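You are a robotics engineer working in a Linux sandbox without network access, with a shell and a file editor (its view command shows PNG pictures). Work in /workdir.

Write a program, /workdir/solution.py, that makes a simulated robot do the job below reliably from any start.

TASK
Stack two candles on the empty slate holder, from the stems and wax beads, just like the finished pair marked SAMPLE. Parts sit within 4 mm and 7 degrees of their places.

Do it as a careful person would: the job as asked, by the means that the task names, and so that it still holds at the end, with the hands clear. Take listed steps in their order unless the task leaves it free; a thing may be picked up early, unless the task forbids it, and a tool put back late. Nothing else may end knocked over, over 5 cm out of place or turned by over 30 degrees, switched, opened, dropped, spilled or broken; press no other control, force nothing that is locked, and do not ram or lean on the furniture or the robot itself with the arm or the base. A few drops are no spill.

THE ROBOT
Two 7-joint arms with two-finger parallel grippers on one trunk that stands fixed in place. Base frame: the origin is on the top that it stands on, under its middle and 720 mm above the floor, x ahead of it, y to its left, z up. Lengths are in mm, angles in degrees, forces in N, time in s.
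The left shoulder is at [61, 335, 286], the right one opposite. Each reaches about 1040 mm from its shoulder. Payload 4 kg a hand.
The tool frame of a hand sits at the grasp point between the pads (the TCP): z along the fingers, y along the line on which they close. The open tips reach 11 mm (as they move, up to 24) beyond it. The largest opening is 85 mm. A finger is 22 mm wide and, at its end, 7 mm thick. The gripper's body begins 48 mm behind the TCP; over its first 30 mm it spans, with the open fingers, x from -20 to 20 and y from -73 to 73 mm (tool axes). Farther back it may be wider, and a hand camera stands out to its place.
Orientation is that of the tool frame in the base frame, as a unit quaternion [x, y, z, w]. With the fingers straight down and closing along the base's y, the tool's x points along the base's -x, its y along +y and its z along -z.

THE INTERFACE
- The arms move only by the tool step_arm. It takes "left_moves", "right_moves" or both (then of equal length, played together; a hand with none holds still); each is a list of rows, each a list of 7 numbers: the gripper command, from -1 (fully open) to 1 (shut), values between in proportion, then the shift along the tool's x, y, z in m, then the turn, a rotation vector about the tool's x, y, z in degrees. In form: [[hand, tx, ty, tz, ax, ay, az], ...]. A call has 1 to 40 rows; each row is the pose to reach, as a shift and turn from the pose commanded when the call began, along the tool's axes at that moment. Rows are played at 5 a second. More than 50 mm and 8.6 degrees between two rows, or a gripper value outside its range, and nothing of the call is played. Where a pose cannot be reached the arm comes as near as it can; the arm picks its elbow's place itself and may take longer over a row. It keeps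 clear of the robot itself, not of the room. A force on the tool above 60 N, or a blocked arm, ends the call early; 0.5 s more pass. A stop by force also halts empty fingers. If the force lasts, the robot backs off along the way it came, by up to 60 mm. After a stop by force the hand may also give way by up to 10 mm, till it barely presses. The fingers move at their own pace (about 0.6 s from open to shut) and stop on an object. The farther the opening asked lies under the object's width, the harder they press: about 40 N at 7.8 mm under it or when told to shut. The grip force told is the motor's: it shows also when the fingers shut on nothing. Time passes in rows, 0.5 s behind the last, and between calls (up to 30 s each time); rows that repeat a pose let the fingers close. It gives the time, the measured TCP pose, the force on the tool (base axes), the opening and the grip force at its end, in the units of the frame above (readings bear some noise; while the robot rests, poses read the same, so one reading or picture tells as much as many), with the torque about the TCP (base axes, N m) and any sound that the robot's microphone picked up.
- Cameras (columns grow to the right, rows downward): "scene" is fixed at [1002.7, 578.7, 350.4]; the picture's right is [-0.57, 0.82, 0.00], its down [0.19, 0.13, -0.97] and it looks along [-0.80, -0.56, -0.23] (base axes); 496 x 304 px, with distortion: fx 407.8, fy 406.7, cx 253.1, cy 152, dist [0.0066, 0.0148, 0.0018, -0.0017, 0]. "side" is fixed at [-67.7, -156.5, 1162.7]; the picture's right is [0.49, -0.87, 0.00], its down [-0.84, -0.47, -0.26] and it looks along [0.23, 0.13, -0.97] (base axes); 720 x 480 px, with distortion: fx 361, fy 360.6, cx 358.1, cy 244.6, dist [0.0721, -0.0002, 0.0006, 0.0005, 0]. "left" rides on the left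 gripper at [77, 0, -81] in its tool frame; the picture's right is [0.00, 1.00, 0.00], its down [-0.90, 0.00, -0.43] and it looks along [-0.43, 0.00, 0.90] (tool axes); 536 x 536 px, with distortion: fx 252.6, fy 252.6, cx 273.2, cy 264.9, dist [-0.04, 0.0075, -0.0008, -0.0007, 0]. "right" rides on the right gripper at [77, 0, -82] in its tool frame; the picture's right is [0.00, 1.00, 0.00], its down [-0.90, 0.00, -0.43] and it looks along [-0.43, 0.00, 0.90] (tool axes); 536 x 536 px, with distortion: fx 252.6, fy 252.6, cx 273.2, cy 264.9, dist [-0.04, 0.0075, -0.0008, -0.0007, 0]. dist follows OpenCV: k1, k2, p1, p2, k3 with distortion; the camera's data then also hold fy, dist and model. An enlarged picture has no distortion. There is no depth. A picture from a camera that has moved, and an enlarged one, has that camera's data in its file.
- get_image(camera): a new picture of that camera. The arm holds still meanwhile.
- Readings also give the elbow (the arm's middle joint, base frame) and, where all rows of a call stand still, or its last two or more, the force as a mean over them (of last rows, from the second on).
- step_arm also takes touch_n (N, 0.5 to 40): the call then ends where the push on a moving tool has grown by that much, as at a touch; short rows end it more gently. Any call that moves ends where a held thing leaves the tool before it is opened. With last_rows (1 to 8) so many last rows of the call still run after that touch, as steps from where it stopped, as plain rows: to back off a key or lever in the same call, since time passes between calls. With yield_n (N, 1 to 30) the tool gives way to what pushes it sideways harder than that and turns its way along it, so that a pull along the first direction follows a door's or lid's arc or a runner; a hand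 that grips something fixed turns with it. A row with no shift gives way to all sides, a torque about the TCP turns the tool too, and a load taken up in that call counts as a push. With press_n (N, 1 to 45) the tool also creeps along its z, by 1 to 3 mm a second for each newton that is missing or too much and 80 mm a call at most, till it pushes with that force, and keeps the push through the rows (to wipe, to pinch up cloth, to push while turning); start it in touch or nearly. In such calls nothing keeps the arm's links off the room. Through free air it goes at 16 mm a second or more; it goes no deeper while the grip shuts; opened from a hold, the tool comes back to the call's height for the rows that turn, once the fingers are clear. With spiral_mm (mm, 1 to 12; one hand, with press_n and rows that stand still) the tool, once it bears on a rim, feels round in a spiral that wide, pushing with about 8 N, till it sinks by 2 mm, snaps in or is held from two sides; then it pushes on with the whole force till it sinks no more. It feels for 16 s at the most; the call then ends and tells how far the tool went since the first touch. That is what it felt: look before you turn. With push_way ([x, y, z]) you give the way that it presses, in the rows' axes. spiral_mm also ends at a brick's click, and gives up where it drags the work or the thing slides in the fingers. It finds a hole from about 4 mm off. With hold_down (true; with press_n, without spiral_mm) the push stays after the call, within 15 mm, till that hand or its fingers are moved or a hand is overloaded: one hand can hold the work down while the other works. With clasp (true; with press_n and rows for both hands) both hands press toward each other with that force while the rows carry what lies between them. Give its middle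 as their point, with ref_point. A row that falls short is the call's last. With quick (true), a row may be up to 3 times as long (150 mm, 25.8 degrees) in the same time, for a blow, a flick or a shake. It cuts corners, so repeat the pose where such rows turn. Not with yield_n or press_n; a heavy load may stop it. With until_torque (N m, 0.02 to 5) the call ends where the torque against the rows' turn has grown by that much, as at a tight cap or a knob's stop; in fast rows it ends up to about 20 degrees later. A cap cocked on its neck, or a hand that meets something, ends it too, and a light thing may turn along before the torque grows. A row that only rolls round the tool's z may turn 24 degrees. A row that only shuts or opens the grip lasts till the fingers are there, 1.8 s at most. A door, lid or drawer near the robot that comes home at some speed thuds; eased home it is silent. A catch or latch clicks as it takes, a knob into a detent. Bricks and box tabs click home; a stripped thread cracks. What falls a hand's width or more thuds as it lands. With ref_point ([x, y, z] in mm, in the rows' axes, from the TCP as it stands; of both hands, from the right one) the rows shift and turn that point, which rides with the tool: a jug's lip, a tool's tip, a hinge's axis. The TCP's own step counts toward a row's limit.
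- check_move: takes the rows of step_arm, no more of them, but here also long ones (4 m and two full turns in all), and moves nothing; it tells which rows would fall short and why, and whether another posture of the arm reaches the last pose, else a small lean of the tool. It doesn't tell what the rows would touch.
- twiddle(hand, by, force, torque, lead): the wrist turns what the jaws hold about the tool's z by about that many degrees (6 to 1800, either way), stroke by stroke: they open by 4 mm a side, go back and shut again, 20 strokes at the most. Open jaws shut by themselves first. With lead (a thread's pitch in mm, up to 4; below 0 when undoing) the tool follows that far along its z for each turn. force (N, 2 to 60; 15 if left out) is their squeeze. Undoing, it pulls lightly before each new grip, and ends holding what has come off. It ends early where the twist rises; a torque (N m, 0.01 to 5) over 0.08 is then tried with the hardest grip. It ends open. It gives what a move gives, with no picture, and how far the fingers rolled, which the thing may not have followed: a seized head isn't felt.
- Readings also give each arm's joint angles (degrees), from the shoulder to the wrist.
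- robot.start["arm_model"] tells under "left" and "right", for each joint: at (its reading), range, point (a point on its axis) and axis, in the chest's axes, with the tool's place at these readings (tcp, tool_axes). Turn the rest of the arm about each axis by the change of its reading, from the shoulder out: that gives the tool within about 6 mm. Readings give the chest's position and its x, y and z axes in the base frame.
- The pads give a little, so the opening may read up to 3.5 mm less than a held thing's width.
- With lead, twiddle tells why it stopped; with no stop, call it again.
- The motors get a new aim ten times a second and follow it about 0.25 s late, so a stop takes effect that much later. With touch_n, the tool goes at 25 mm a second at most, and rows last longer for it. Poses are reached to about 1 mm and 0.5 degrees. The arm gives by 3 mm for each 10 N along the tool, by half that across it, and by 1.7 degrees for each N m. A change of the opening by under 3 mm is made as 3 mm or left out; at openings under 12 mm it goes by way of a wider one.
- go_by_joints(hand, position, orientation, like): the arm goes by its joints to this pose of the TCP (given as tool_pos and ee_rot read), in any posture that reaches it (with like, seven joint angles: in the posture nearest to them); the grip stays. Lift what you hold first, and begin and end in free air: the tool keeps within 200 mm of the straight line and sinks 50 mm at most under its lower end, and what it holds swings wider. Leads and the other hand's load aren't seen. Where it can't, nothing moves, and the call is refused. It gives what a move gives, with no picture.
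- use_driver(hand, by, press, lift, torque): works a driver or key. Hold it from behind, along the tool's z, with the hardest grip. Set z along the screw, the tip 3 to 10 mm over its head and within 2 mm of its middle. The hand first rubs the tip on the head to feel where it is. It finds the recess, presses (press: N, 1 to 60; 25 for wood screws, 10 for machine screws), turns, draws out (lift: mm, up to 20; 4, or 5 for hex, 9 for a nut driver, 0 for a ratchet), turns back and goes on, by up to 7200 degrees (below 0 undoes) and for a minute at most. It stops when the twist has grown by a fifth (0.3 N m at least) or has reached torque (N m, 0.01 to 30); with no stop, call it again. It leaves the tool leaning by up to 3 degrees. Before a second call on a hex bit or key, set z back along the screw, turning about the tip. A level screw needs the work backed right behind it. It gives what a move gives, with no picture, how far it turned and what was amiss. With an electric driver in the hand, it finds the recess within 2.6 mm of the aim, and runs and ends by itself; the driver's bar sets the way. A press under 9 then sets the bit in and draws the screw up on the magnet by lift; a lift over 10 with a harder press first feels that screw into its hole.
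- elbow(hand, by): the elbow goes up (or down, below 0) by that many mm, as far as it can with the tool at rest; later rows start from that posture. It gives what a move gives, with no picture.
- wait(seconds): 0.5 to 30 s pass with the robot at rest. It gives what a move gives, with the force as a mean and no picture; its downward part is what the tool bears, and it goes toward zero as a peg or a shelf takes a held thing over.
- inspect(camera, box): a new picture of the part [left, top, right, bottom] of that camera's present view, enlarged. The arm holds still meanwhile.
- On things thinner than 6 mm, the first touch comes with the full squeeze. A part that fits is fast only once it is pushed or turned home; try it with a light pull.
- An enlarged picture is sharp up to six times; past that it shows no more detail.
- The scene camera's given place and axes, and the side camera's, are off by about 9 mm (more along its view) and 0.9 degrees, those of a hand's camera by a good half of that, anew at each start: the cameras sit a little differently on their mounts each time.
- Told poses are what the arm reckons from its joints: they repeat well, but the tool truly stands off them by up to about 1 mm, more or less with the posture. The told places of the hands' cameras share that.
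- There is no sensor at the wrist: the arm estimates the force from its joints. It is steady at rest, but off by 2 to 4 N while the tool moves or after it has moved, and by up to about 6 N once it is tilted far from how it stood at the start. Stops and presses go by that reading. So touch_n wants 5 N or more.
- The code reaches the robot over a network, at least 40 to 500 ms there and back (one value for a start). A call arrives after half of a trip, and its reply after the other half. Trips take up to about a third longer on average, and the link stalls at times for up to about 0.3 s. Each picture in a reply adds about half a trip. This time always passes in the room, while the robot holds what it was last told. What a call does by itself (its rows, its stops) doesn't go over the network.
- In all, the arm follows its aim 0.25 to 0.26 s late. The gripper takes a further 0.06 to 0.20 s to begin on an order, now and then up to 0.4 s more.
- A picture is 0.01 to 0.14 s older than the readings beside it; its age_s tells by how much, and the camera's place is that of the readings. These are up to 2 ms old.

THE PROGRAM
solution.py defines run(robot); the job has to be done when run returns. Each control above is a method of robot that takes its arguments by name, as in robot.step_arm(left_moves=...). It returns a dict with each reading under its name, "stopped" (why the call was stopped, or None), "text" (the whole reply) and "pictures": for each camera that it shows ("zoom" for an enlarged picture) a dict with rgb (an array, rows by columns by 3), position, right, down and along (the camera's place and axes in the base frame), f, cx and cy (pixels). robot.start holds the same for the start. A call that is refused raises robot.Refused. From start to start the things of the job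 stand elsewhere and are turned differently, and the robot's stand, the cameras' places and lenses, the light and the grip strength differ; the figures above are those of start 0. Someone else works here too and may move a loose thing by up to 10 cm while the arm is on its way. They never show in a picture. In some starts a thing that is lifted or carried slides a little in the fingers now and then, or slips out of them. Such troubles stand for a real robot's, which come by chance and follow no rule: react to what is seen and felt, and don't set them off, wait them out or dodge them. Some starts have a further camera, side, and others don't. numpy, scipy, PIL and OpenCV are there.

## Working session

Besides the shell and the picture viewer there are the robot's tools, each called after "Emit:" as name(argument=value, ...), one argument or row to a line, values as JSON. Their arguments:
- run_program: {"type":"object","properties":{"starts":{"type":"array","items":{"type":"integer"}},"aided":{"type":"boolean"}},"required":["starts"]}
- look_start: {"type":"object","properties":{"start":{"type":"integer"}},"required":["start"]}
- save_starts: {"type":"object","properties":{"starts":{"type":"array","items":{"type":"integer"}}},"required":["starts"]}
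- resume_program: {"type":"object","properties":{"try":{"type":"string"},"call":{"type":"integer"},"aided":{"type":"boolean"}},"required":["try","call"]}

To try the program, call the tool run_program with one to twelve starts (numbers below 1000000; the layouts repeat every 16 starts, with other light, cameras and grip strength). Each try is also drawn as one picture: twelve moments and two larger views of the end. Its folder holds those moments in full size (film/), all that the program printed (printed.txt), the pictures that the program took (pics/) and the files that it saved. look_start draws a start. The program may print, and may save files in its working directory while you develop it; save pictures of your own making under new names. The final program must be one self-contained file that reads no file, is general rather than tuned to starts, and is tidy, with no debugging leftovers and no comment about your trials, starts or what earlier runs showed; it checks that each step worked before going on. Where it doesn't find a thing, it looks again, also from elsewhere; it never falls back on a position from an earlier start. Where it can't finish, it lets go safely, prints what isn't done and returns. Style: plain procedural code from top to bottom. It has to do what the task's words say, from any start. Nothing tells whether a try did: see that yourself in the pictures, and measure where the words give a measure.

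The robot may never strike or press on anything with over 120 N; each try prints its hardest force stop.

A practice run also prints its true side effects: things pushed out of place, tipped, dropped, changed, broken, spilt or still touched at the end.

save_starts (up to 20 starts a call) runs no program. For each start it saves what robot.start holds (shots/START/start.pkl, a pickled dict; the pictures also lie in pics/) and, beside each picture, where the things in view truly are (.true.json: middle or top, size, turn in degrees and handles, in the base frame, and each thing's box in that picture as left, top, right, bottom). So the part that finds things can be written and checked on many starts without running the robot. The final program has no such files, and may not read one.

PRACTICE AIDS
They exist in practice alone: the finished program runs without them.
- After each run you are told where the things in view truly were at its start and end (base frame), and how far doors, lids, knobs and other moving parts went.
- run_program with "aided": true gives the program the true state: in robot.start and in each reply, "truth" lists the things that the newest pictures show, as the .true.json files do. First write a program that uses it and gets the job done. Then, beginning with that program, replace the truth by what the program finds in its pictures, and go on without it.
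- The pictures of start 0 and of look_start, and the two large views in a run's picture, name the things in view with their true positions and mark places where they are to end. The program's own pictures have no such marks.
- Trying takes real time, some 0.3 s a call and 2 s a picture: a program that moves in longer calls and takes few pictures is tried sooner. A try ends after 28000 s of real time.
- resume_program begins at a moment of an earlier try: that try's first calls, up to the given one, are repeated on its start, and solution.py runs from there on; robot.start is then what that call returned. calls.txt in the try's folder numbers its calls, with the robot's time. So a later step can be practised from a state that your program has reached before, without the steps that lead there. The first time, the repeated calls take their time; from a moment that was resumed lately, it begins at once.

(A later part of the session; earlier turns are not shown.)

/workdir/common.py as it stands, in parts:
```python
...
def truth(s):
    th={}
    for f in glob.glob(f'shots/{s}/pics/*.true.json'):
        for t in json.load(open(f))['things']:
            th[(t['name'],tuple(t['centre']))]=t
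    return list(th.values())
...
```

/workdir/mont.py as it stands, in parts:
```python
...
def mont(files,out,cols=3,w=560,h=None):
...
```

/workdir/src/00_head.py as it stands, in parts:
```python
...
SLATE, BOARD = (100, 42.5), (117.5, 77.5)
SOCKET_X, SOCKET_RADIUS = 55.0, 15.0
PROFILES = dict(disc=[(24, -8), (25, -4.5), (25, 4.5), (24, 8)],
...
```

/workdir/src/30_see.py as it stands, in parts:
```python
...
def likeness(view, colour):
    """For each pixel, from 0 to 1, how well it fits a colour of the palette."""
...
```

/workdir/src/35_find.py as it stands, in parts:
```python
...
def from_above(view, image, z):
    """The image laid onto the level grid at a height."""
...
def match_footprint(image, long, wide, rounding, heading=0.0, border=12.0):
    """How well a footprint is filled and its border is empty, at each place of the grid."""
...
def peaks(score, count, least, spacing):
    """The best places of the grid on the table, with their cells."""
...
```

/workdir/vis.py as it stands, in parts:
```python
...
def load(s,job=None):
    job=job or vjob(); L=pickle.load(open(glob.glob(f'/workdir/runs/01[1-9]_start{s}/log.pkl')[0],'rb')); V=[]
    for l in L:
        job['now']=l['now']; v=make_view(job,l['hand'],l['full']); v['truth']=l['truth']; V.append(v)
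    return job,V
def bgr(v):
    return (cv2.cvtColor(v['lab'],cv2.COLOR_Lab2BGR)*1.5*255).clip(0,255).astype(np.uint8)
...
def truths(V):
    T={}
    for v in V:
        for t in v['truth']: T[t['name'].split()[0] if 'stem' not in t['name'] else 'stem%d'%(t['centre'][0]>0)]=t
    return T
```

```bash
cd /workdir && cat src/40_plan.py src/45_view.py; echo ------; cat aided.py collect.py feas.py vis.py common.py mont.py; ls -la runs/011_start1[67] runs/009_start0 runs/010_start4 shots/0 shots/0/pics 2>&1 | head -60
```

```text
# ---------------------------------------------------------------- planning grasps and placements

def thing_balls(thing):
    """A bead or stem as balls, in the frame that its centre and axis are given in."""
    radius, height = SIZES[thing["kind"]]
    if thing["kind"] == "stem":
        return np.array([[*(thing["centre"] + thing["axis"] * k), 6] for k in np.linspace(-67, 67, 12)])
    ball = min(radius, height / 2)
    ring = frame_of(thing["axis"])[:, :2] @ np.array([np.cos(np.arange(8) * np.pi / 4), np.sin(np.arange(8) * np.pi / 4)])
    return np.column_stack([thing["centre"] + ring.T * (radius - ball), np.full(8, ball)])


def thing_blocks(thing):
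    radius, height = SIZES[thing["kind"]]
    (x, y, z), axis = thing["centre"], thing["axis"]
    upright, flat = abs(axis[2]), norm(axis[:2])
    half_high = height / 2 * upright + radius * flat
    heading = np.degrees(np.arctan2(axis[1], axis[0]))
    return [[x, y, heading, height / 2 * flat, 0, radius, z - half_high, z + half_high]]


def holder_blocks(sockets):
    middle, along = sockets.mean(0), sockets[1] - sockets[0]
    slate = [*middle[:2], np.degrees(np.arctan2(along[1], along[0])), 100, 42.5, 0, 0, SLATE_TOP]
    return [slate] + [[*socket[:2], 0, 0, 0, 15, 0, SOCKET_TOP] for socket in sockets]


def obstacles(job, without=()):
    """All known things as upright blocks."""
    blocks = list(job["fixtures"])
    if job["sockets"] is not None and "holder" not in without:
        blocks += holder_blocks(job["sockets"])
    for name, thing in job["things"].items():
        if name not in without and thing["centre"] is not None:
            blocks += thing_blocks(thing)
    return blocks


def ground(job):
    """The table and the boards, which finger tips may come very close to."""
    return [[0, 0, 0, 3000, 3000, 0, -50, 0]] + [[*board, 117.5, 77.5, 0, 0, BOARD_TOP] for board in job["boards"]]


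def nearby(blocks, point, distance=420):
    return [block for block in blocks if norm(block[:2] - point[:2]) < distance + block[3]]


def quality(own, things):
    """1 for ample room, 0 for the least that will do, below 0 for too little."""
    return np.minimum(np.minimum((own - 7) / 20, (things - 2) / 9), 1)


def descents(job, hand, p, R, rises, balls, blocks):
    """Postures above the poses, and the room that each has on its way straight down through the rises."""
    arm = job["arms"][hand]
    index, top = postures(arm, p + UP * rises[0], R)
    room = np.full((len(index), len(rises)), -9.0)
    rods = arm_rods(job, other(hand), parked(job, other(hand)))
    blocks = nearby(blocks, p.mean(0))
    alive, q, least = np.arange(len(index)), top, np.ones(len(index))
    for k, rise in enumerate(rises):
        if not len(alive):
            break
        q, good = follow(arm, q, p[index[alive]] + UP * rise, R[index[alive]], 3 if k else 0)
        least = np.minimum(least, np.minimum(quality(*gaps(job, hand, q, balls, blocks, rods)), 0.6 + joint_room(arm, q) / 10))
        good &= least > 0
        alive, q, least = alive[good], q[good], least[good]
        room[alive, k] = least
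    return index, top, room


def effort(job, hand, q, start=None):
    """A small cost for long ways and strained postures."""
    start = joints(job, hand) if start is None else start
    return norm((q - start) * JOINT_WEIGHT) / 900 + (abs(q[..., 2]) + abs(q[..., 4])) / 1200


def grasp_point(kind, lean, level):
    """Where a thing's middle lies in the tool frame when the pads' lowest corner is this far above its foot."""
    radius, height = SIZES[kind]
    axes = hand_axes(0.0, lean)
    tip = tip_reach(2 * radius)
    if kind == "stem":
        return np.array([0, 0, tip - 15]) + axes[2] * (height / 2 - level)
    sin, cos = np.sin(np.radians(lean)), np.cos(np.radians(lean))
    corner = np.array([-np.sign(lean) * 7.5, 0, tip - 3.5])
    ahead = np.sign(lean) * np.interp(abs(lean), [0, 20, 45, 60], [7.5, 3, 0, -2])
    return corner + axes.T @ [ahead, 0, height / 2 - level - 3.5]


def plan_grasps(job, hand, name, lean):
    """The best grasp of a thing at this lean from its axis, or None."""
    thing = job["things"][name]
    kind, (radius, height) = thing["kind"], SIZES[thing["kind"]]
    opening = 2 * radius + (20 if kind == "stem" else 13)
    levels = {"stem": [95, 120], "cone": [1.0, 2.5], "ball": [2.5, 5, 8], "drum": [2.5, 5, 8]}.get(kind, [1.5, 3.5, 6])
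    headings = np.arange(0, 360, 10.0)
    R = frame_of(thing["axis"]) @ hand_axes(headings, np.full(len(headings), lean))
    chosen = np.full(len(R), -1)
    points = np.array([grasp_point(kind, lean, level) for level in levels])
    for k in reversed(range(len(levels))):
        p = thing["centre"] - R @ points[k]
        floor_gap = np.minimum(*(gap_to_blocks(placed(hand_balls(w), p, R), ground(job)) for w in (opening, 2 * radius)))
        chosen[floor_gap > 0.4] = k
    R, chosen = R[chosen >= 0], chosen[chosen >= 0]
    if not len(R):
        return None
    p = thing["centre"] - np.einsum("nij,nj->ni", R, points[chosen])
    rises = np.array([75, 50, 25, 10, 0.0])
    index, top, room = descents(job, hand, p, R, rises, hand_balls(opening), obstacles(job, [name]))
    if not len(index) or room[:, -1].max() < 0:
        return None
    worth = room[:, -1] - 0.2 * chosen[index] - effort(job, hand, top)
    k = worth.argmax()
    i = index[k]
    held = dict(name=name, kind=kind, width=2 * radius, centre=points[chosen[i]], axis=R[i].T @ thing["axis"])
    return dict(hand=hand, lean=lean, p=p[i], R=R[i], posture=top[k], rise=rises[0], opening=opening, held=held,
                room=room[k, -1], worth=worth[k])


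def plan_placing(job, hand, held, seat, axis, hover, without, stem=None, start=None):
    """The best way to lower a held thing until its middle is at the seat, from this much higher up."""
    headings = np.arange(0, 360, 7.5)
    R = frame_of(axis) @ turn(UP, headings) @ frame_of(held["axis"]).T
    p = seat - R @ held["centre"]
    drops = [36.0, 24.0, 12.0, 0.0] if stem else [0.0]
    rises = np.array([*np.linspace(hover, drops[0], 4)[:-1], *drops]) if hover > drops[0] + 3 else np.linspace(hover, 0, 4)
    balls = hand_balls(held["width"] + 12)
    index, top, room = descents(job, hand, p, R, rises, balls, obstacles(job, without))
    if not len(index):
        return None
    if stem:
        for k, rise in enumerate(rises):
            if gap_to_blocks(placed(balls, p[:1] + UP * rise, R[:1]), thing_blocks(stem))[0] < 2:
                room[:, k:] = -9
    allowed = rises <= drops[0]
    worth = np.where((room > 0) & allowed, room - rises / 70 - effort(job, hand, top, start)[:, None], -9)
    if worth.max() == -9:
        return None
    k, end = np.unravel_index(worth.argmax(), worth.shape)
    return dict(p=p[index[k]], R=R[index[k]], posture=top[k], drop=rises[end], room=room[k, end], worth=worth[k, end])


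def plan_view(job, hand, target, distance, heading, slant):
    """A posture in which the hand's camera has a free view of the target, from about this heading and slant."""
    arm, (mount, mount_axes) = job["arms"][hand], job["mounts"][hand]
    sight = mount_axes @ unit([0, -0.12, 1])
    turns, slants = (a.ravel() for a in np.meshgrid(np.arange(-180, 180, 15.0), [-16.0, -8, 0, 8, 16]))
    R = hand_axes(heading + turns, slant + slants - np.degrees(np.arctan2(sight[0], sight[2])))
    eye = target - R @ sight * distance
    index, q = postures(arm, eye - R @ mount, R)
    if not len(index):
        return None
    rods = arm_rods(job, other(hand), parked(job, other(hand)))
    own, things = gaps(job, hand, q, carried_balls(job, hand), obstacles(job), rods)
    line = target + (eye[index] - target)[:, None] * np.linspace(0.1, 1, 14)[:, None]
    line = np.concatenate([line, np.zeros(line.shape[:2] + (1,))], 2)
    points = forward(arm, q)[2]
    in_sight = np.minimum(gap_to_frame(line), gap_to_rod(line, points[:, 1], points[:, 3], 50))
    worth = np.minimum(in_sight, 60) / 100 - abs(turns[index]) / 120 - abs(slants[index]) / 50 - effort(job, hand, q)
    worth[(np.minimum(own, things) < 33) | (in_sight < 12) | (joint_room(arm, q) < 4)] = -9
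    return q[worth.argmax()] if worth.max() > -9 else None
------
import sys,pickle; sys.path.insert(0,'/workdir')
exec(open('/workdir/feas.py').read().split("if __name__")[0])
import dev
def run(robot):
    S=robot.start; job=newjob(S,robot); world(job,S['truth']); log=[]
    def shot(hand,tag,name,X,size):
        r=call(job,'get_image',camera=hand); c=r['pictures'][hand]
        if tag=='held' and 'stem' not in name: return r
        u,v=dev.project(c,X)[0]; w=max(45,size*c['f']/norm(X-c['position'])); u,v=np.clip([u,v],w,535-w)
        z=call(job,'inspect',camera=hand,box=[int(u-w),int(v-w),int(u+w),int(v+w)])
        log.append(dict(tag=tag,name=name,hand=hand,full=c,zoom=z['pictures']['zoom'],truth=r.get('truth'),now={k:v for k,v in r.items() if k not in('pictures','truth','text')},guess=X))
        return r
    def tr(r,name,near):
        c=[t for t in r['truth'] if t['name'].startswith(name if not name.startswith('stem') else 'wax stem')]
        return min(c,key=lambda t:norm(np.array(t['centre'])-near)) if c else None
    park(job,'left'); park(job,'right')
    for b in ([244,78,268,104],[244,102,268,130],[275,84,299,110],[275,104,299,132]):
        cx,cy=(b[0]+b[2])//2,(b[1]+b[3])//2; call(job,'inspect',camera='scene',box=[cx-30,cy-19,cx+30,cy+19])
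    try:
      for k in (0,1):
        stack=[]
        for n in ['stem%d'%k]+ORDER[k]:
            th=job['things'][n]
            for attempt in range(2):
                opts=[]
                for lean in (32,42,52):
                    for hand in ('right','left'):
                        g=plan_grasps(job,hand,n,lean)
                        pl=g and place_for(job,hand,g['held'],k,stack,g['posture'])
                        if pl: opts.append((min(g['room'],pl['room'])+0.5*(g['worth']+pl['worth'])-lean/100,len(opts),g,pl))
                    if opts and min(max(opts)[2]['room'],max(opts)[3]['room'])>0.7: break
                _,_,g,pl=max(opts); hand=g['hand']
                park(job,other(hand)); set_opening(job,hand,g['opening'])
                ok=travel(job,hand,g['posture'])
                r=shot(hand,'hover',n,th['centre'],45 if th['kind']!='stem' else 80); t=tr(r,n,th['centre'])
                if t and norm(np.array(t['centre'])-th['centre'])>2: print('MOVED',n,th['centre'],t); th['centre']=np.array(t['centre'])
                else: break
            print(n,hand,g['lean'],'room %.2f'%g['room'],'travel',ok,'t',job['now']['time_s'],joints(job,hand).round())
            if not ok: return
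            glide(job,hand,g['p']+UP*12,g['R']); e1=tool_pose(job,hand)[0]-g['p']-UP*12
            ok=glide(job,hand,g['p'],g['R'],step=4); e2=tool_pose(job,hand)[0]-g['p']
            set_opening(job,hand,0); print('   err',e1.round(1),e2.round(1),ok,'opening',opening_of(job,hand),job['now'][hand+'_grip_force'],job['now'][hand+'_ft_force'],(tool_pose(job,hand)[0]-g['p']).round(1))
            job['held'][hand]=g['held']; c0=th['centre']; th['centre']=None
            glide(job,hand,g['p']+UP*g['rise'],step=10)
            p,R=tool_pose(job,hand); r=shot(hand,'held',n,p+R@g['held']['centre'],45 if th['kind']!='stem' else 80); t=tr(r,n,p)
            print('   held',opening_of(job,hand),t and ((R.T@(t['centre']-p)-g['held']['centre']).round(1),t['tilt']))
            pl=place_for(job,hand,g['held'],k,stack)
            hover=55 if not stack else 172-SOCKET_TOP-sum(SIZES[KINDS[m]][1] for m in stack[1:])
            ok=travel(job,hand,pl['posture'])
            if not ok: print('travel failed',job['now']['stopped'],opening_of(job,hand)); shot(hand,'lost',n,p,45); return
            glide(job,hand,pl['p']+UP*hover,pl['R'])
            p,R=tool_pose(job,hand); r=shot(hand,'above',n,p+R@g['held']['centre'],45 if th['kind']!='stem' else 80); t=tr(r,n,p)
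            print('   above',(p-pl['p']-UP*hover).round(1),t and ((R.T@(t['centre']-p)-g['held']['centre']).round(1),t['tilt']),stack and tr(r,'stem',p)['centre'],stack and tr(r,'stem',p)['tilt'],'room %.2f'%pl['room'],pl['drop'],joints(job,hand).round())
            ok=glide(job,hand,pl['p']+UP*pl['drop'],pl['R'],step=5,touch_n=7)
            print('   down',ok,(job['now']['stopped'] or '')[:60],(tool_pose(job,hand)[0]-pl['p']).round(1),job['now'][hand+'_ft_force'])
            set_opening(job,hand,g['held']['width']+12); job['held'][hand]=None
            glide(job,hand,pl['p']+UP*(hover+10),pl['R'])
            z=SOCKET_TOP+sum(SIZES[KINDS[m]][1] for m in stack[1:])+SIZES[th['kind']][1]/2 if stack else 87
            th['centre']=np.array([*job['sockets'][k][:2],z]); th['axis']=UP.copy(); stack.append(n)
            r=shot(hand,'after',n,th['centre'],60); t=tr(r,n,th['centre']); print('   after',t and ((t['centre']-th['centre']).round(1),t['tilt']))
      park(job,hand)
    finally:
        pickle.dump(log,open('log.pkl','wb'))
import sys,pickle; sys.path.insert(0,'/workdir')
exec(open('/workdir/feas.py').read().split("if __name__")[0]); exec(open('/workdir/src/45_view.py').read())
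SURVEY=[("left",[340,150,0],390,20,14),("left",[340,150,0],390,-120,14),("left",[130,-80,0],390,-30,14),("left",[130,-80,0],390,-170,14),("left",[-60,175,70],380,175,42),
("right",[130,-80,0],390,20,14),("right",[130,-80,0],390,160,14),("right",[-60,175,70],430,135,42),("right",[-150,-400,0],390,-120,14),("right",[-150,-400,0],390,120,14),("right",[-130,-250,0],390,100,14)]
def setup(S,robot=None):
    job=newjob(S,robot); job['things']={}; job['boards']=[]; job['fixtures']=[[0,0,0,2000,2000,0,0,165]]; job['mounts']={}
    for hand in ('left','right'):
        c=S['pictures'][hand]; p,R=tool_pose(job,hand)
        job['mounts'][hand]=(R.T@(c['position']-p),R.T@np.column_stack([c['right'],c['down'],c['along']]))
    return job
def run(robot):
    job=setup(robot.start,robot); log=[]
    for hand,target,distance,heading,slant in SURVEY:
        park(job,other(hand))
        q=plan_view(job,hand,np.array(target,float),distance,heading,slant)
        ok=q is not None and travel(job,hand,q)
        r=call(job,'get_image',camera=hand)
        print(hand,target,ok,joints(job,hand).round(),job['now']['time_s'])
        log.append(dict(hand=hand,full=r['pictures'][hand],truth=r.get('truth'),now={k:v for k,v in job['now'].items() if k not in('pictures','truth','text')}))
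    pickle.dump(log,open('log.pkl','wb'))
if __name__=='__main__' and len(sys.argv)>1 and sys.argv[1]=='dry':
    job=setup(dict(start(4)))
    for hand,target,distance,heading,slant in SURVEY:
        job['now'][other(hand)+'_joint angles']=parked(job,other(hand))
        t=time.time(); q=plan_view(job,hand,np.array(target,float),distance,heading,slant)
        if q is None: print(hand,target,None); continue
        p,R=(a[0] for a in forward(job['arms'][hand],q)[:2]); eye=p+R@job['mounts'][hand][0]; d=target-eye
        path=find_path(job,hand,joints(job,hand),q,carried_balls(job,hand))
        print(hand,target,q.round(),eye.round(),np.degrees(np.arctan2(R[1,0],R[0,0])).round(),heading,angle_between(d,-UP).round(),path and len(path),round(time.time()-t,1))
        job['now'][hand+'_joint angles']=q
import sys,time
for f in ('00_head','10_kin','20_move','25_go','40_plan'): exec(open(f'/workdir/src/{f}.py').read())
from common import *
def trace(*a): print(*a)
def world(job,T):
    job['things']={}; job['fixtures']=[]; job['boards']=[]
    for t in T:
        n=t['name']; c=np.array(t['centre'],float)
        if n=='slate holder':
            d=np.array([np.cos(np.radians(t['yaw'])),np.sin(np.radians(t['yaw'])),0])*55; d*=np.sign(d[0]+d[1]); c[2]=34
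            job['sockets']=np.array([c-d,c+d])
        elif n=='wax stem':
            job['things']['stem%d'%(c[0]>0)]=dict(kind='stem',centre=c,axis=UP.copy()); job['fixtures'].append([c[0],c[1],0,0,0,23,0,30])
            if c[0]<0: job['boards'].append([c[0]+88,c[1]+28,45.])
        elif n=='right bead board': job['boards'].append([c[0],c[1],t['yaw']])
    for t in T:
        n=t['name']; c=np.array(t['centre'],float)
        if n.endswith('wax bead'):
            a=UP.copy()
            if t['tilt']>1:
                b=min(job['boards'],key=lambda b:norm(c[:2]-b[:2])); Rb=turn(UP,b[2]); l=Rb.T@(c-[b[0],b[1],0]); e=abs(l[:2])-[117.5,77.5]; o=np.zeros(3); k=e.argmax(); o[k]=np.sign(l[k])
                a=unit(UP+Rb@o*np.tan(np.radians(t['tilt'])))
            job['things'][n.split()[0]]=dict(kind=KINDS[n.split()[0]],centre=c,axis=a)
ORDER=[['blue','pink','yellow','green','red'],['purple','orange','white','teal','brown']]
def newjob(S,robot=None):
    return dict(robot=robot,now=S,arms={h:read_arm(S,h) for h in ('left','right')},random=np.random.default_rng(0),held=dict(left=None,right=None),grip=dict(left=-1,right=-1),sockets=None)
def place_for(job,hand,held,k,stack,start=None):
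    s=job['sockets'][k]
    if held['kind']=='stem': return plan_placing(job,hand,held,s+UP*(SLATE_TOP-SOCKET_TOP+73),UP,55,[held['name']],start=start)
    h=SIZES[held['kind']][1]; z=SOCKET_TOP+sum(SIZES[KINDS[n]][1] for n in stack[1:])
    return plan_placing(job,hand,held,s+UP*(z-SOCKET_TOP+h/2+1),UP,172-z,[held['name']]+stack,stem=job['things'][stack[0]],start=start)
if __name__=='__main__':
  for s in map(int,sys.argv[1:]):
    S=start(s); job=newjob(S); world(job,truth(s)); print('==',s); t0=time.time()
    for k in (0,1):
        stack=[]
        for n in ['stem%d'%k]+ORDER[k]:
            opts=[];picks=[]
            for lean in (32,42,52):
                for hand in ('right','left'):
                    g=plan_grasps(job,hand,n,lean)
                    if g is None: continue
                    picks.append((round(g['room'],2),hand[0],lean))
                    pl=place_for(job,hand,g['held'],k,stack)
                    if pl: opts.append((round(min(g['room'],pl['room']),2),hand[0],lean,round(g['room'],2),round(pl['room'],2),pl['drop']))
                if opts and max(opts)[0]>0.7: break
            if not opts or max(opts)[0]<0.7: print('  ',n,job['things'][n]['centre'],str(max(opts) if opts else None).replace('np.float64',''),str(max(picks) if picks else None).replace('np.float64',''))
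            th=job['things'][n]; z=SOCKET_TOP+sum(SIZES[KINDS[m]][1] for m in stack[1:])+SIZES[th['kind']][1]/2 if stack else 87
            th['centre']=np.array([*job['sockets'][k][:2],z]); th['axis']=UP.copy(); stack.append(n)
    print('  t',round(time.time()-t0))
import sys,time,pickle,glob,os
for f in sorted(glob.glob('/workdir/src/[0-4]*.py')): exec(compile(open(f).read(),f,'exec'))
from common import *
from mont import mont
np.set_printoptions(suppress=True,linewidth=200,precision=2)
def trace(*a): print(*a)
def vjob(): return dict(gain=dict(left=np.ones(3),right=np.ones(3)),mount_error=dict(left=np.zeros(6),right=np.zeros(6)))
def load(s,job=None):
    job=job or vjob(); L=pickle.load(open(glob.glob(f'/workdir/runs/01[1-9]_start{s}/log.pkl')[0],'rb')); V=[]
    for l in L:
        job['now']=l['now']; v=make_view(job,l['hand'],l['full']); v['truth']=l['truth']; V.append(v)
    return job,V
def bgr(v):
    return (cv2.cvtColor(v['lab'],cv2.COLOR_Lab2BGR)*1.5*255).clip(0,255).astype(np.uint8)
def bead(n,c,axis=UP): return dict(name=n,kind=KINDS[n],centre=np.array(c,float),axes=frame_of(axis))
def tilt(f): return float(angle_between(f['axes'][:,2],UP))
def crop(v,fits,size=40,out=240,text='',at=None):
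    fits=fits if isinstance(fits,list) else [fits]; at=fits[0]['centre'] if at is None else at
    c=project(v,at); w=size*v['f']/((at-v['eye'])@v['axes'][:,2]); k=out/2/w
    M=np.array([[k,0,out/2-k*c[0]],[0,k,out/2-k*c[1]]]); im=cv2.warpAffine((bgr(v)*(0.8+0.2*v['free'][...,None])).astype(np.uint8),M,(out,out),flags=cv2.INTER_CUBIC)
    for f in fits:
      for e,colour in contours(f,(v['eye']-f['centre'])@f['axes'],v['f']/((f['centre']-v['eye'])@v['axes'][:,2])>2.6):
        for p in project(v,f['centre']+e[:,:3]@f['axes'].T):
            q=(M@[*p,1]*16).astype(int); cv2.circle(im,q,9,(255,0,255) if f['name'] not in('purple','pink') else (0,255,255),-1,cv2.LINE_AA,4)
    cv2.putText(im,text,(2,12),0,0.42,(255,255,255),1); return im
def load_aided(r):
    job=vjob(); L=pickle.load(open(f'/workdir/runs/{r}/log.pkl','rb'))
    for l in L:
        c=l['full']; A=np.column_stack([c['right'],c['down'],c['along']])
        import dev
        R=A@dev.CAM_R.T; n=l['name']; w=10 if 'stem' in n else 2*SIZES[KINDS[n]][0]
        job['now']={l['hand']+'_tool_pos':c['position']-R@dev.CAM_P,l['hand']+'_ee_rot':Rotation.from_matrix(R).as_quat(),l['hand']+'_opening':w+(0 if l['tag'] in('held','above','lost') else 13)}
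        l['v']=make_view(job,l['hand'],c); l['z']=make_view(job,l['hand'],l['zoom'])
    return L
def truths(V):
    T={}
    for v in V:
        for t in v['truth']: T[t['name'].split()[0] if 'stem' not in t['name'] else 'stem%d'%(t['centre'][0]>0)]=t
    return T
import json,glob,pickle,numpy as np,cv2
def truth(s):
    th={}
    for f in glob.glob(f'shots/{s}/pics/*.true.json'):
        for t in json.load(open(f))['things']:
            th[(t['name'],tuple(t['centre']))]=t
    return list(th.values())
def start(s): return pickle.load(open(f'shots/{s}/start.pkl','rb'))
import sys,cv2,numpy as np
def mont(files,out,cols=3,w=560,h=None):
    ims=[]
    h=h or w
    for f in files:
        im=cv2.imread(f) if isinstance(f,str) else f
        k=min(w/im.shape[1],h/im.shape[0]); im=cv2.resize(im,None,fx=k,fy=k,interpolation=cv2.INTER_AREA if k<1 else cv2.INTER_CUBIC)
        c=np.zeros((h,w,3),np.uint8); c[:im.shape[0],:im.shape[1]]=im[:h,:w]
        if isinstance(f,str): cv2.putText(c,f.split('/')[-1][:-4],(3,16),0,0.5,(0,255,255),1)
        ims.append(c)
    while len(ims)%cols: ims.append(ims[0]*0)
    cv2.imwrite(out,np.vstack([np.hstack(ims[i:i+cols]) for i in range(0,len(ims),cols)]))
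if __name__=='__main__': mont(sys.argv[3:],'v/a.png',int(sys.argv[1]),int(sys.argv[2]))
runs/009_start0:
total 1360
drwxr-xr-x  2 agent agent    4096 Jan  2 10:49 .
drwxr-xr-x 19 agent agent    4096 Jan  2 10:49 ..
-rw-r--r--  1 agent agent    6174 Jan  1  1970 calls.txt
-rw-r--r--  1 agent agent 1361281 Jan  1  1970 film.png
-rw-r--r--  1 agent agent    6135 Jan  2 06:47 printed.txt
-rw-r--r--  1 agent agent      39 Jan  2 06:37 solution.py

runs/010_start4:
total 31720
drwxr-xr-x  2 agent agent     4096 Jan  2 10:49 .
drwxr-xr-x 19 agent agent     4096 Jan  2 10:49 ..
-rw-r--r--  1 agent agent     2871 Jan  1  1970 calls.txt
-rw-r--r--  1 agent agent  1368728 Jan  1  1970 film.png
-rw-r--r--  1 agent agent 31086877 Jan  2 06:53 log.pkl
-rw-r--r--  1 agent agent     2589 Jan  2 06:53 printed.txt
-rw-r--r--  1 agent agent       39 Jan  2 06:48 solution.py

runs/011_start16:
total 10568
drwxr-xr-x  2 agent agent    4096 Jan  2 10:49 .
drwxr-xr-x 19 agent agent    4096 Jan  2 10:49 ..
-rw-r--r--  1 agent agent     859 Jan  1  1970 calls.txt
-rw-r--r--  1 agent agent 1277814 Jan  1  1970 film.png
-rw-r--r--  1 agent agent 9520924 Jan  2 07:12 log.pkl
-rw-r--r--  1 agent agent     763 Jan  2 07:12 printed.txt
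-rw-r--r--  1 agent agent      41 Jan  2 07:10 solution.py

runs/011_start17:
total 10724
drwxr-xr-x  2 agent agent    4096 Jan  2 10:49 .
drwxr-xr-x 19 agent agent    4096 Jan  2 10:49 ..
-rw-r--r--  1 agent agent     889 Jan  1  1970 calls.txt
-rw-r--r--  1 agent agent 1433611 Jan  1  1970 film.png
-rw-r--r--  1 agent agent 9521056 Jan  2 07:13 log.pkl
-rw-r--r--  1 agent agent     765 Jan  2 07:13 printed.txt
-rw-r--r--  1 agent agent      41 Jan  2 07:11 solution.py

shots/0:
total 3156
drwxr-xr-x  3 agent agent    4096 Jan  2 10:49 .
drwxr-xr-x 18 agent agent    4096 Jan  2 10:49 ..
drwxr-xr-x  2 agent agent    4096 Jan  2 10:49 pics
-rw-r--r--  1 agent agent 3218380 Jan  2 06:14 start.pkl

shots/0/pics:
total 1504
drwxr-xr-x 2 agent agent   4096 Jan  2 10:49 .
drwxr-xr-x 3 agent agent   4096 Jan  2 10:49 ..
-rw-r--r-- 1 agent agent    268 Jan  1  1970 000_left.json
-rw-r--r-- 1 agent agent 343745 Jan  1  1970 000_left.png
-rw-r--r-- 1 agent agent   2042 Jan  1  1970 000_left.true.json
-rw-r--r-- 1 agent agent    264 Jan  1  1970 000_right.json
-rw-r--r-- 1 agent agent 438899 Jan  1  1970 000_right.png
-rw-r--r-- 1 agent agent   2215 Jan  1  1970 000_right.true.json
-rw-r--r-- 1 agent agent    272 Jan  1  1970 000_scene.json
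-rw-r--r-- 1 agent agent 201446 Jan  1  1970 000_scene.png
-rw-r--r-- 1 agent agent   2365 Jan  1  1970 000_scene.true.json
-rw-r--r-- 1 agent agent    274 Jan  1  1970 000_side.json
```

View /workdir/start0/pics/000_side.png

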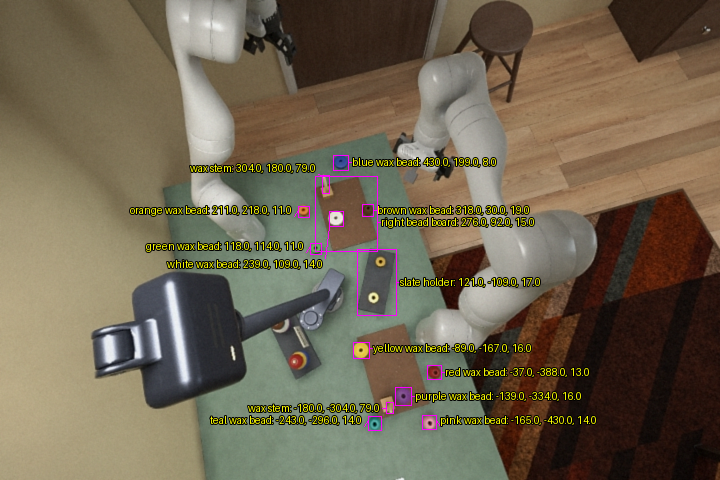

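View /workdir/start0/pics/000_scene.png

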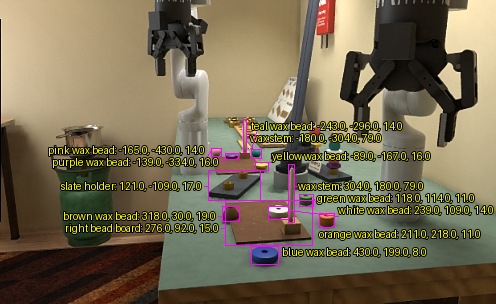

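```bash
cd /workdir && cat t7.py t4.py; cat runs/010_start4/printed.txt; cat runs/011_start16/printed.txt; python -c "
from common import *
for s in range(16):
    T=truth(s); print(s,[(t['name'][:6],[round(x) for x in t['centre']],round(t.get('yaw',0))) for t in T if 'bead' not in t['name'] or 'board' in t['name']])
"
```

```text
exec(open('vis.py').read())
def truths(V):
    T={}
    for v in V:
        for t in v['truth']: T[t['name'].split()[0] if 'stem' not in t['name'] else 'stem%d'%(t['centre'][0]>0)]=t
    return T
for s in map(int,sys.argv[1:]):
    job,V=load(s); job['sample']=[]; T=truths(V); S=[]; t0=time.time(); line={n:'' for n in KINDS}; hl=''
    for v in V:
        for n in KINDS:
            b=spot_bead(job,v,n)
            line[n]+='.' if b is None else 'o' if norm(b['centre']-T[n]['centre'])<16 else 'X'
            if b: S.append((v,n,b['centre'],SIZES[b['kind']][1]/2+3,6))
        h=spot_holder(job,[v],[[],[]]); good=h and h['outer']>0.6 and h['inner']>0.6
        hl+='.' if not good else 'o' if norm(h['centre'][:2]-T['slate']['centre'][:2])<16 else 'X'
        if good:
            for k,p in enumerate(sorted(sockets_of(h),key=lambda p:p@turn(UP,T['slate']['yaw'])[:,0])): S.append((v,'s%d'%k,p,34,0.7))
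    t1=time.time(); x,m=calibrate(job,S); marks=sorted({a[1] for a in S})
    print(s,line,hl,round(t1-t0,1),round(time.time()-t1,1)); print('  ',x[:6],x[6:12],'rms',np.median(abs(m)).round(2))
    print('  ',[(k,(p-T[k]['centre']).round(1).tolist()) for k,p in zip(marks,x[12:].reshape(-1,3)) if k in T], norm(x[12:].reshape(-1,3)[marks.index('s0')]-x[12:].reshape(-1,3)[marks.index('s1')]).round(1))
exec(open('vis.py').read())
ims=[]
for r in ('009_start0','010_start4'):
  L=load_aided(r)
  for l in L:
    n=l['name']
    if 'stem' in n or l['tag'] not in('hover','above'): continue
    t=[t for t in l['truth'] if t['name'].startswith(n)][0]; t0=time.time()
    f0=fit([l['v']],bead(n,t['centre']),[30,30,10,12,12,0],10)
    f=fit([l['z']],f0,[30,30,10,12,12,0],2)
    A=l['v']['axes']
    print(n,l['tag'],l['hand'],'full',(f0['centre']-t['centre'])@A,'zoom',(f['centre']-t['centre'])@A,'tilt %.1f %.1f %d'%(tilt(f0),tilt(f),t['tilt']),f0['bleed'],f['bleed'],round(time.time()-t0,2))
    ims.append(crop(l['z'],f,size=29,out=320,text='e%.2f h%.2f t%d/%d'%(f['outer'],f['inner'],tilt(f),t['tilt'])))
mont(ims[:30],'v/a.png',6,320)
stem0 left 32 room 1.00 travel True t 26.1 [ 66.  44. -45.  88.   2.  42.  62.]
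   err [ 0.1 -0.1 -0.9] [-0.4  0.1  0.3] True opening 9.4 28.7 [-0.2, -1.5, 0.2] [-0.1  0.2  0.4]
   held 9.4 (array([0.1, 0.4, 0.7]), 0)
   above [-0.   0.6  0.3] (array([-0.3, -1.2,  0.1]), 0) [] [] room 1.00 0.0 [ 57.  47. -23.  74.  -0.  89. 148.]
   down False stopped in row 12 (left hand): the force on the tool changed [-0.4 -0.4  2.6] [-3.5, -0.9, 1.4]
   after (array([-2.8, -3.4,  2. ]), 1)
blue left 32 room 1.00 travel True t 54.5 [ -1.  49.  -3.  80. -14.  78. 155.]
   err [0.6 0.3 0.2] [-0.2 -0.1  0.7] True opening 49.7 28.7 [-1.9, -0.5, 1.3] [-0.2 -0.1  0.7]
   held 49.7 (array([ 0.3, -0.7,  0.9]), 0)
   above [ 0.6 -0.1 -0.2] (array([ 0.3, -0.5, -0.1]), 0) [144.0, -83.0, 89.0] 1 room 1.00 0.0 [ 52.  42. -24.  78.  -5.  86. 138.]
   down True  [-0.7 -0.3  1.1] [-0.9, -3.3, 3.3]
   after (array([-0.8, -0.4,  0. ]), 0)
pink left 32 room 1.00 travel True t 97.2 [  98.   56.  -34.   74.   58.   81. -135.]
   err [ 0.4  0.3 -0.3] [ 0.2  0.4 -0.2] True opening 35.3 29.2 [-0.6, -1.5, -0.1] [ 0.   0.4 -0. ]
   held 35.3 (array([ 0.4, -0.1,  0.3]), 0)
   above [ 0.2  0.2 -0.2] (array([ 0.3, -0.3, -0.1]), 0) [146.0, -79.0, 89.0] 5 room 1.00 0.0 [  96.   36.    1.   85.   23.   82. -141.]
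   down False stopped in row 21 (left hand): the force on the tool changed [-4.5 -3.9 32. ] [-2.6, -2.5, 0.0]
   after (array([-66.8, -64.4, -44. ]), 0)
yellow left 32 room 0.89 travel True t 139.1 [ 76.  47.  -5.  84. -17.  75. 148.]
   err [ 0.8 -0.2 -0.5] [0.2 0.3 0.1] True opening 44.8 28.6 [0.0, 0.3, 1.3] [0.3 0.2 0.1]
   held 44.8 (array([-0.9, -1.2, -0.3]), 0)
   above [-0.4 -0.   0. ] (array([-0.1, -0.5,  0. ]), 1) [144.0, -83.0, 89.0] 0 room 1.00 0.0 [ 66.  43.  -4.  73. -10.  94. 157.]
   down True  [ 0.4  0.4 -1.1] [-0.4, -0.9, -0.4]
   after (array([ -0.8,  -0.4, -28. ]), 0)
green left 32 room 1.00 travel True t 178.6 [  69.   30.   32.  132.   14.   43. -139.]
   err [ 0.3  0.2 -0. ] [-0.5  0.3  0.2] True opening 32.5 28.9 [-2.4, -2.6, 1.2] [-0.5  0.2  0.2]
   held 32.5 (array([-0.5, -0.2, -0.3]), 0)
   above [-0.2  0.1 -0.2] (array([-0.8, -0.5,  0.4]), 0) [145.0, -81.0, 89.0] 2 room 1.00 0.0 [ 100.   28.   -0.  101.   33.   66. -126.]
   down True  [ 0.3  0.5 -0. ] [-2.1, -1.6, -0.8]
   after (array([ -0.8,  -1.4, -28. ]), 0)
red left 32 room 1.00 travel True t 216.1 [136.  63.  49.  63. -13.  60. -75.]
   err [ 0.   0.7 -0.1] [-0.6 -0.7 -0.3] True opening 38.1 29.1 [-2.6, -1.8, -0.4] [-0.4 -0.5  0.4]
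   held 38.1 (array([0.1, 0.9, 0.5]), 1)
travel failed None 38.1
left [340, 150, 0] True [  88.    2.    1.  122.   33.   70. -123.] 10.0
left [340, 150, 0] True [-10.  21.  -1.  98. -24.  84. 136.] 24.6
left [130, -80, 0] True [ 92.   0. -13. 117.  27.  54. -75.] 36.9
left [130, -80, 0] True [ 44.  30.  -2.  82. -26.  87. 129.] 48.8
left [-60, 175, 70] True [  9.  35. -27. 109. -14.  92. 152.] 51.2
right [130, -80, 0] True [ 41. -23. -75. 124.  11.  65. -99.] 69.6
right [130, -80, 0] True [ 22.  14.  -3. 108. -22.  83. 142.] 83.4
right [-60, 175, 70] True [ 26.  14.  -2. 131. -59.  75. 146.] 86.2
right [-150, -400, 0] True [108.  -2. -15. 126. -24.  80. 141.] 92.8
right [-150, -400, 0] True [ -96.    8.    8.  115.   21.   82. -144.] 111.2
right [-130, -250, 0] True [-111.   -3.   14.  127.   24.   81. -144.] 113.2
0 [('slate ', [121, -109, 17], -163), ('wax st', [-180, -304, 79], 135), ('wax st', [304, 180, 79], 135), ('right ', [276, 92, 15], 45)]
1 [('slate ', [117, -155, 17], -11), ('wax st', [-180, -304, 79], 135), ('wax st', [304, 180, 79], 135), ('right ', [276, 92, 15], 45)]
2 [('slate ', [131, -136, 17], 18), ('wax st', [-180, -304, 79], 135), ('wax st', [304, 180, 79], 135), ('right ', [276, 92, 15], 45)]
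3 [('slate ', [91, -90, 17], 61), ('wax st', [-180, -304, 79], 135), ('wax st', [304, 180, 79], 135), ('right ', [276, 92, 15], 45)]
4 [('slate ', [184, -42, 17], 46), ('wax st', [-109, -233, 79], 135), ('wax st', [368, 248, 79], 133), ('right ', [337, 161, 15], 43)]
5 [('slate ', [104, -115, 17], 49), ('wax st', [-180, -304, 79], 135), ('wax st', [307, 177, 79], 140), ('right ', [287, 87, 15], 50)]
6 [('slate ', [132, -136, 17], 36), ('wax st', [-180, -304, 79], 135), ('wax st', [295, 166, 79], 136), ('right ', [269, 78, 15], 46)]
7 [('slate ', [129, -143, 17], 46), ('wax st', [-180, -304, 79], 135), ('wax st', [293, 170, 79], 134), ('right ', [263, 83, 15], 44)]
8 [('slate ', [190, -47, 17], -145), ('wax st', [-109, -233, 79], 135), ('wax st', [375, 250, 79], 135), ('right ', [346, 163, 15], 45)]
9 [('slate ', [166, -84, 17], -67), ('wax st', [-109, -233, 79], 135), ('wax st', [344, 209, 79], 144), ('right ', [329, 118, 15], 54)]
10 [('slate ', [183, -11, 17], 51), ('wax st', [-109, -233, 79], 135), ('wax st', [383, 250, 79], 133), ('right ', [353, 163, 15], 43)]
11 [('slate ', [159, -116, 17], -64), ('wax st', [-180, -304, 79], 135), ('wax st', [304, 180, 79], 135), ('right ', [276, 92, 15], 45)]
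12 [('slate ', [36, -158, 17], -128), ('wax st', [-250, -375, 79], 135), ('wax st', [258, 111, 79], 137), ('right ', [234, 22, 15], 47)]
13 [('slate ', [132, -100, 17], 93), ('wax st', [-180, -304, 79], 135), ('wax st', [304, 180, 79], 135), ('right ', [276, 92, 15], 45)]
14 [('slate ', [28, -176, 17], 41), ('wax st', [-250, -375, 79], 135), ('wax st', [233, 109, 79], 135), ('right ', [205, 21, 15], 45)]
15 [('slate ', [127, -95, 17], 47), ('wax st', [-180, -304, 79], 135), ('wax st', [308, 215, 79], 136), ('right ', [281, 127, 15], 46)]
```

```bash
cd /workdir && sed -i 's/SOCKET_X, SOCKET_RADIUS = 55.0, 15.0/SOCKET_X, SOCKET_RADIUS = 57.3, 15.0/' src/00_head.py && cat > t1.py <<'E'
exec(open('vis.py').read())
job,V=load(int(sys.argv[1]))
mont([bgr(v) for v in V],'v/a.png',4,440)
E
python t1.py 17
```

```text
(no output)
```

View /workdir/v/a.png

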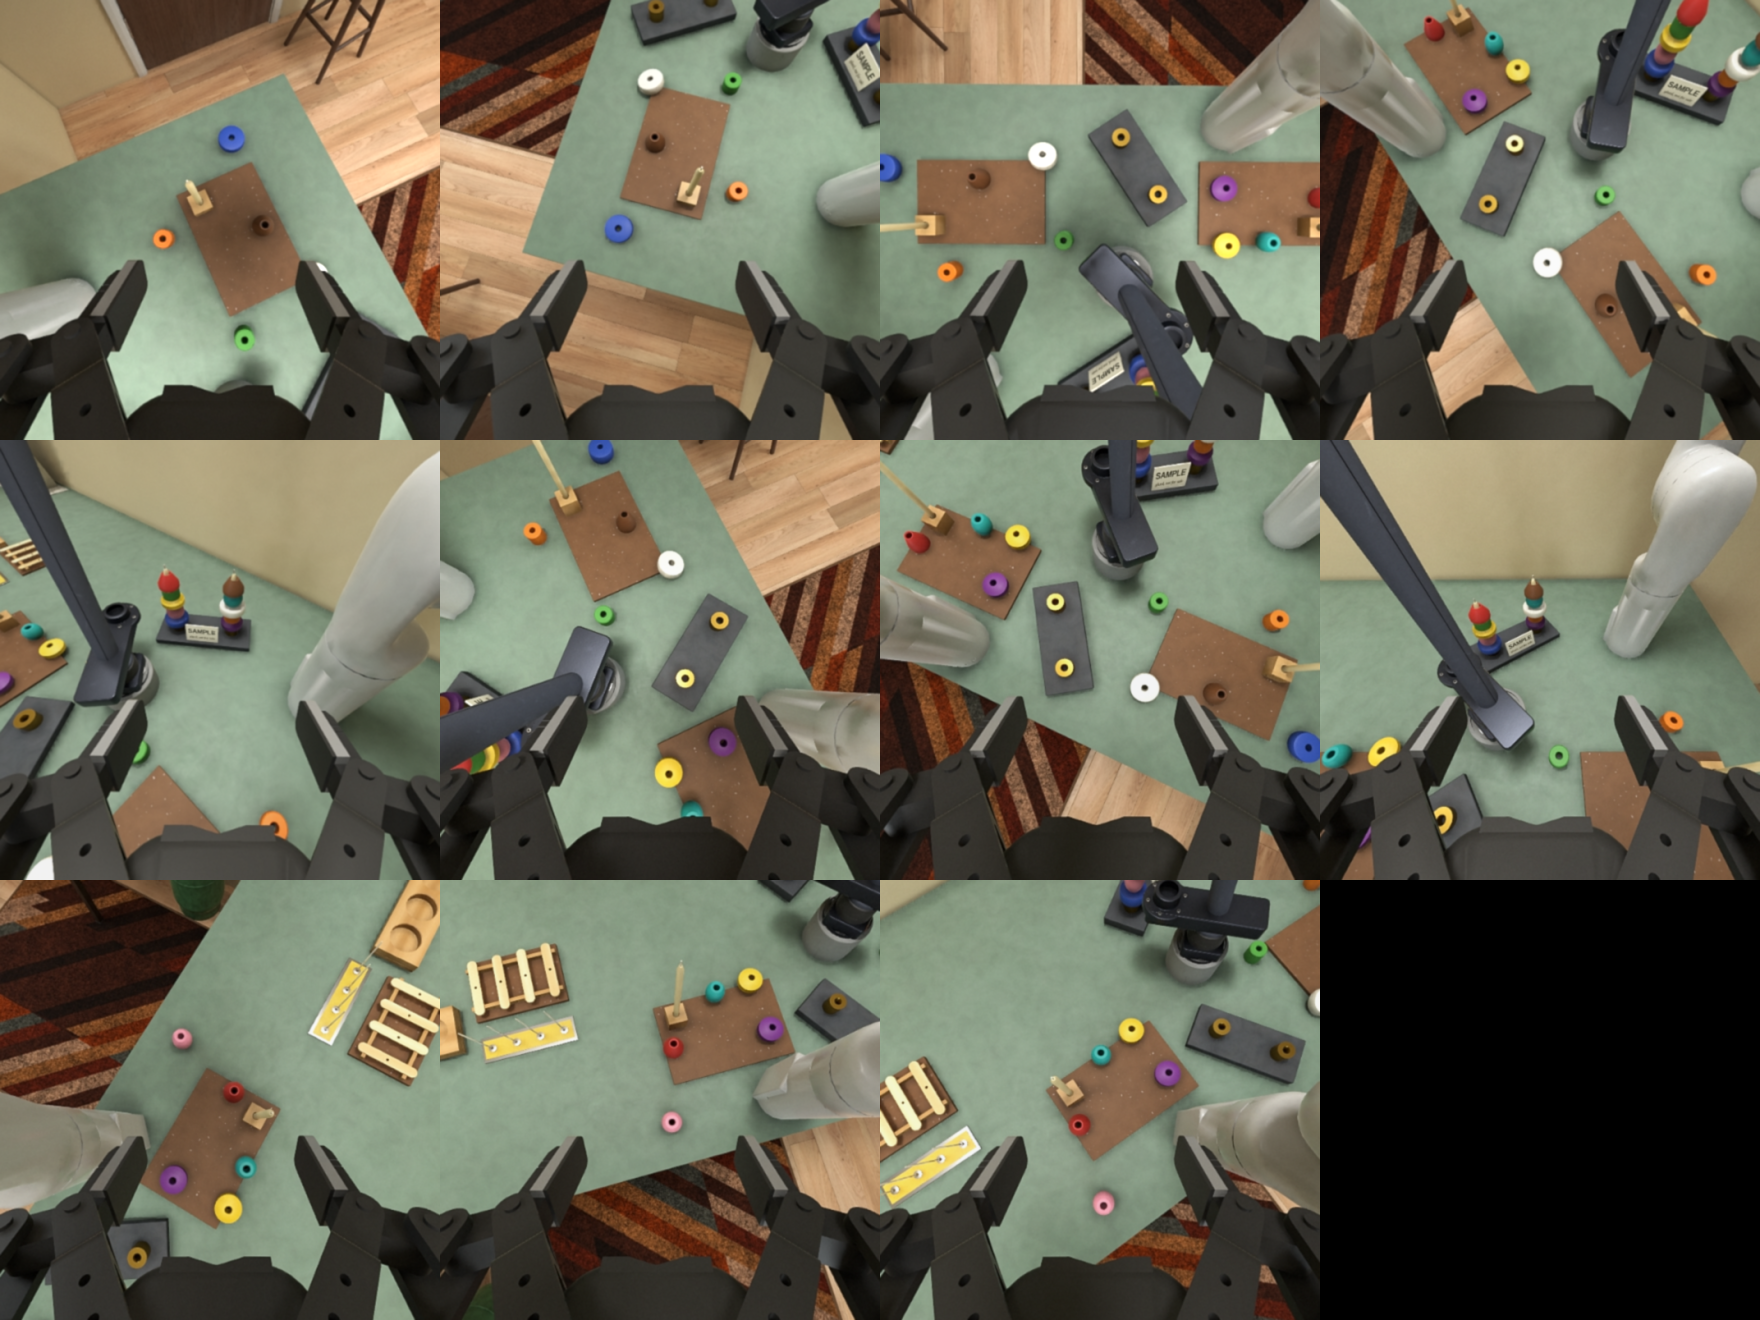

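```bash
cd /workdir && cat > t2.py <<'E'
exec(open('vis.py').read())
def spot_columns(views, colours, heights, radius, count, least):
    laid = seen = 0
    for view in views:
        like = np.maximum.reduce([likeness(view, colour) for colour in colours])
        laid = laid + sum(from_above(view, like, z) for z in heights) / len(heights)
        seen = seen + sum(from_above(view, 1.0, z) for z in heights) / len(heights)
    score = match_footprint(laid / (seen + 1), 0, 0, radius, border=radius + 10)
    return [(place, score[cell]) for place, cell in peaks(score, count, least, 45)], laid/(seen+1)
ims=[]
for s in range(16,24):
    job,V=load(s); T=truths(V); t0=time.time()
    P,im=spot_columns(V,[c for c in KINDS if c!='white'],np.arange(42,140,12),14,4,0.02)
    print(s,'sample',[(p.tolist(),round(float(q),2)) for p,q in P],round(time.time()-t0,1))
    P,im2=spot_columns(V,['cream'],np.arange(45,140,15),5,4,0.02)
    print('   stems',[(p.tolist(),round(float(q),2)) for p,q in P],T['stem0']['centre'],T['stem1']['centre'])
    ims.append((np.dstack([im2,im,im])*400).clip(0,255).astype(np.uint8)[::-1])
mont(ims,'v/a.png',4,420)
E
python t2.py
```

```text
16 sample [([417.5, 202.5], 0.32), ([-202.5, -30.0], 0.32), ([-135.0, -337.5], 0.27), ([-155.0, -412.5], 0.21)] 0.9
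   stems [([-182.5, -310.0], 0.39), ([305.0, 177.5], 0.34), ([100.0, 557.5], 0.15), ([-35.0, 492.5], 0.14)] [-180.0, -304.0, 79.0] [304.0, 180.0, 79.0]
17 sample [([-147.5, -350.0], 0.35), ([-125.0, 82.5], 0.34), ([430.0, 182.5], 0.27), ([-105.0, 190.0], 0.26)] 0.7
   stems [([-180.0, -305.0], 0.52), ([300.0, 177.5], 0.45), ([95.0, 557.5], 0.15), ([-42.5, 515.0], 0.13)] [-180.0, -304.0, 79.0] [304.0, 180.0, 79.0]
18 sample [([-147.5, 125.0], 0.31), ([392.5, 217.5], 0.31), ([-37.5, 155.0], 0.23), ([-190.0, 140.0], 0.21)] 0.7
   stems [([305.0, 177.5], 0.51), ([-180.0, -302.5], 0.5), ([97.5, 557.5], 0.16), ([-60.0, 515.0], 0.14)] [-180.0, -304.0, 79.0] [304.0, 180.0, 79.0]
19 sample [([-137.5, 67.5], 0.3), ([-50.0, 135.0], 0.25), ([-37.5, -150.0], 0.22), ([-130.0, -467.5], 0.22)] 0.7
   stems [([302.5, 175.0], 0.41), ([-180.0, -302.5], 0.34), ([-520.0, -600.0], 0.18), ([-472.5, -552.5], 0.15)] [-180.0, -304.0, 79.0] [304.0, 180.0, 79.0]
20 sample [([450.0, 227.5], 0.34), ([-72.5, 115.0], 0.31), ([-30.0, 217.5], 0.26), ([-80.0, -322.5], 0.22)] 0.8
   stems [([-107.5, -237.5], 0.54), ([365.0, 245.0], 0.36), ([-262.5, -365.0], 0.15), ([102.5, 557.5], 0.13)] [-109.0, -233.0, 79.0] [368.0, 248.0, 79.0]
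21 sample [([-147.5, -365.0], 0.29), ([-125.0, 140.0], 0.24), ([-82.5, -247.5], 0.22), ([-72.5, -395.0], 0.19)] 0.7
   stems [([-177.5, -305.0], 0.42), ([307.5, 177.5], 0.34), ([-137.5, 412.5], 0.13), ([-452.5, 107.5], 0.12)] [-180.0, -304.0, 79.0] [307.0, 177.0, 79.0]
22 sample [([-147.5, 115.0], 0.29), ([410.0, 210.0], 0.27), ([-107.5, -395.0], 0.23), ([-37.5, 135.0], 0.22)] 0.7
   stems [([-180.0, -305.0], 0.48), ([297.5, 172.5], 0.43), ([-520.0, 12.5], 0.16), ([100.0, 557.5], 0.15)] [-180.0, -304.0, 79.0] [295.0, 166.0, 79.0]
23 sample [([-90.0, -337.5], 0.31), ([382.5, 230.0], 0.26), ([-182.5, -395.0], 0.25), ([-107.5, 120.0], 0.25)] 0.7
   stems [([-180.0, -305.0], 0.52), ([290.0, 172.5], 0.4), ([-125.0, 422.5], 0.13), ([322.5, 207.5], 0.13)] [-180.0, -304.0, 79.0] [293.0, 170.0, 79.0]
```

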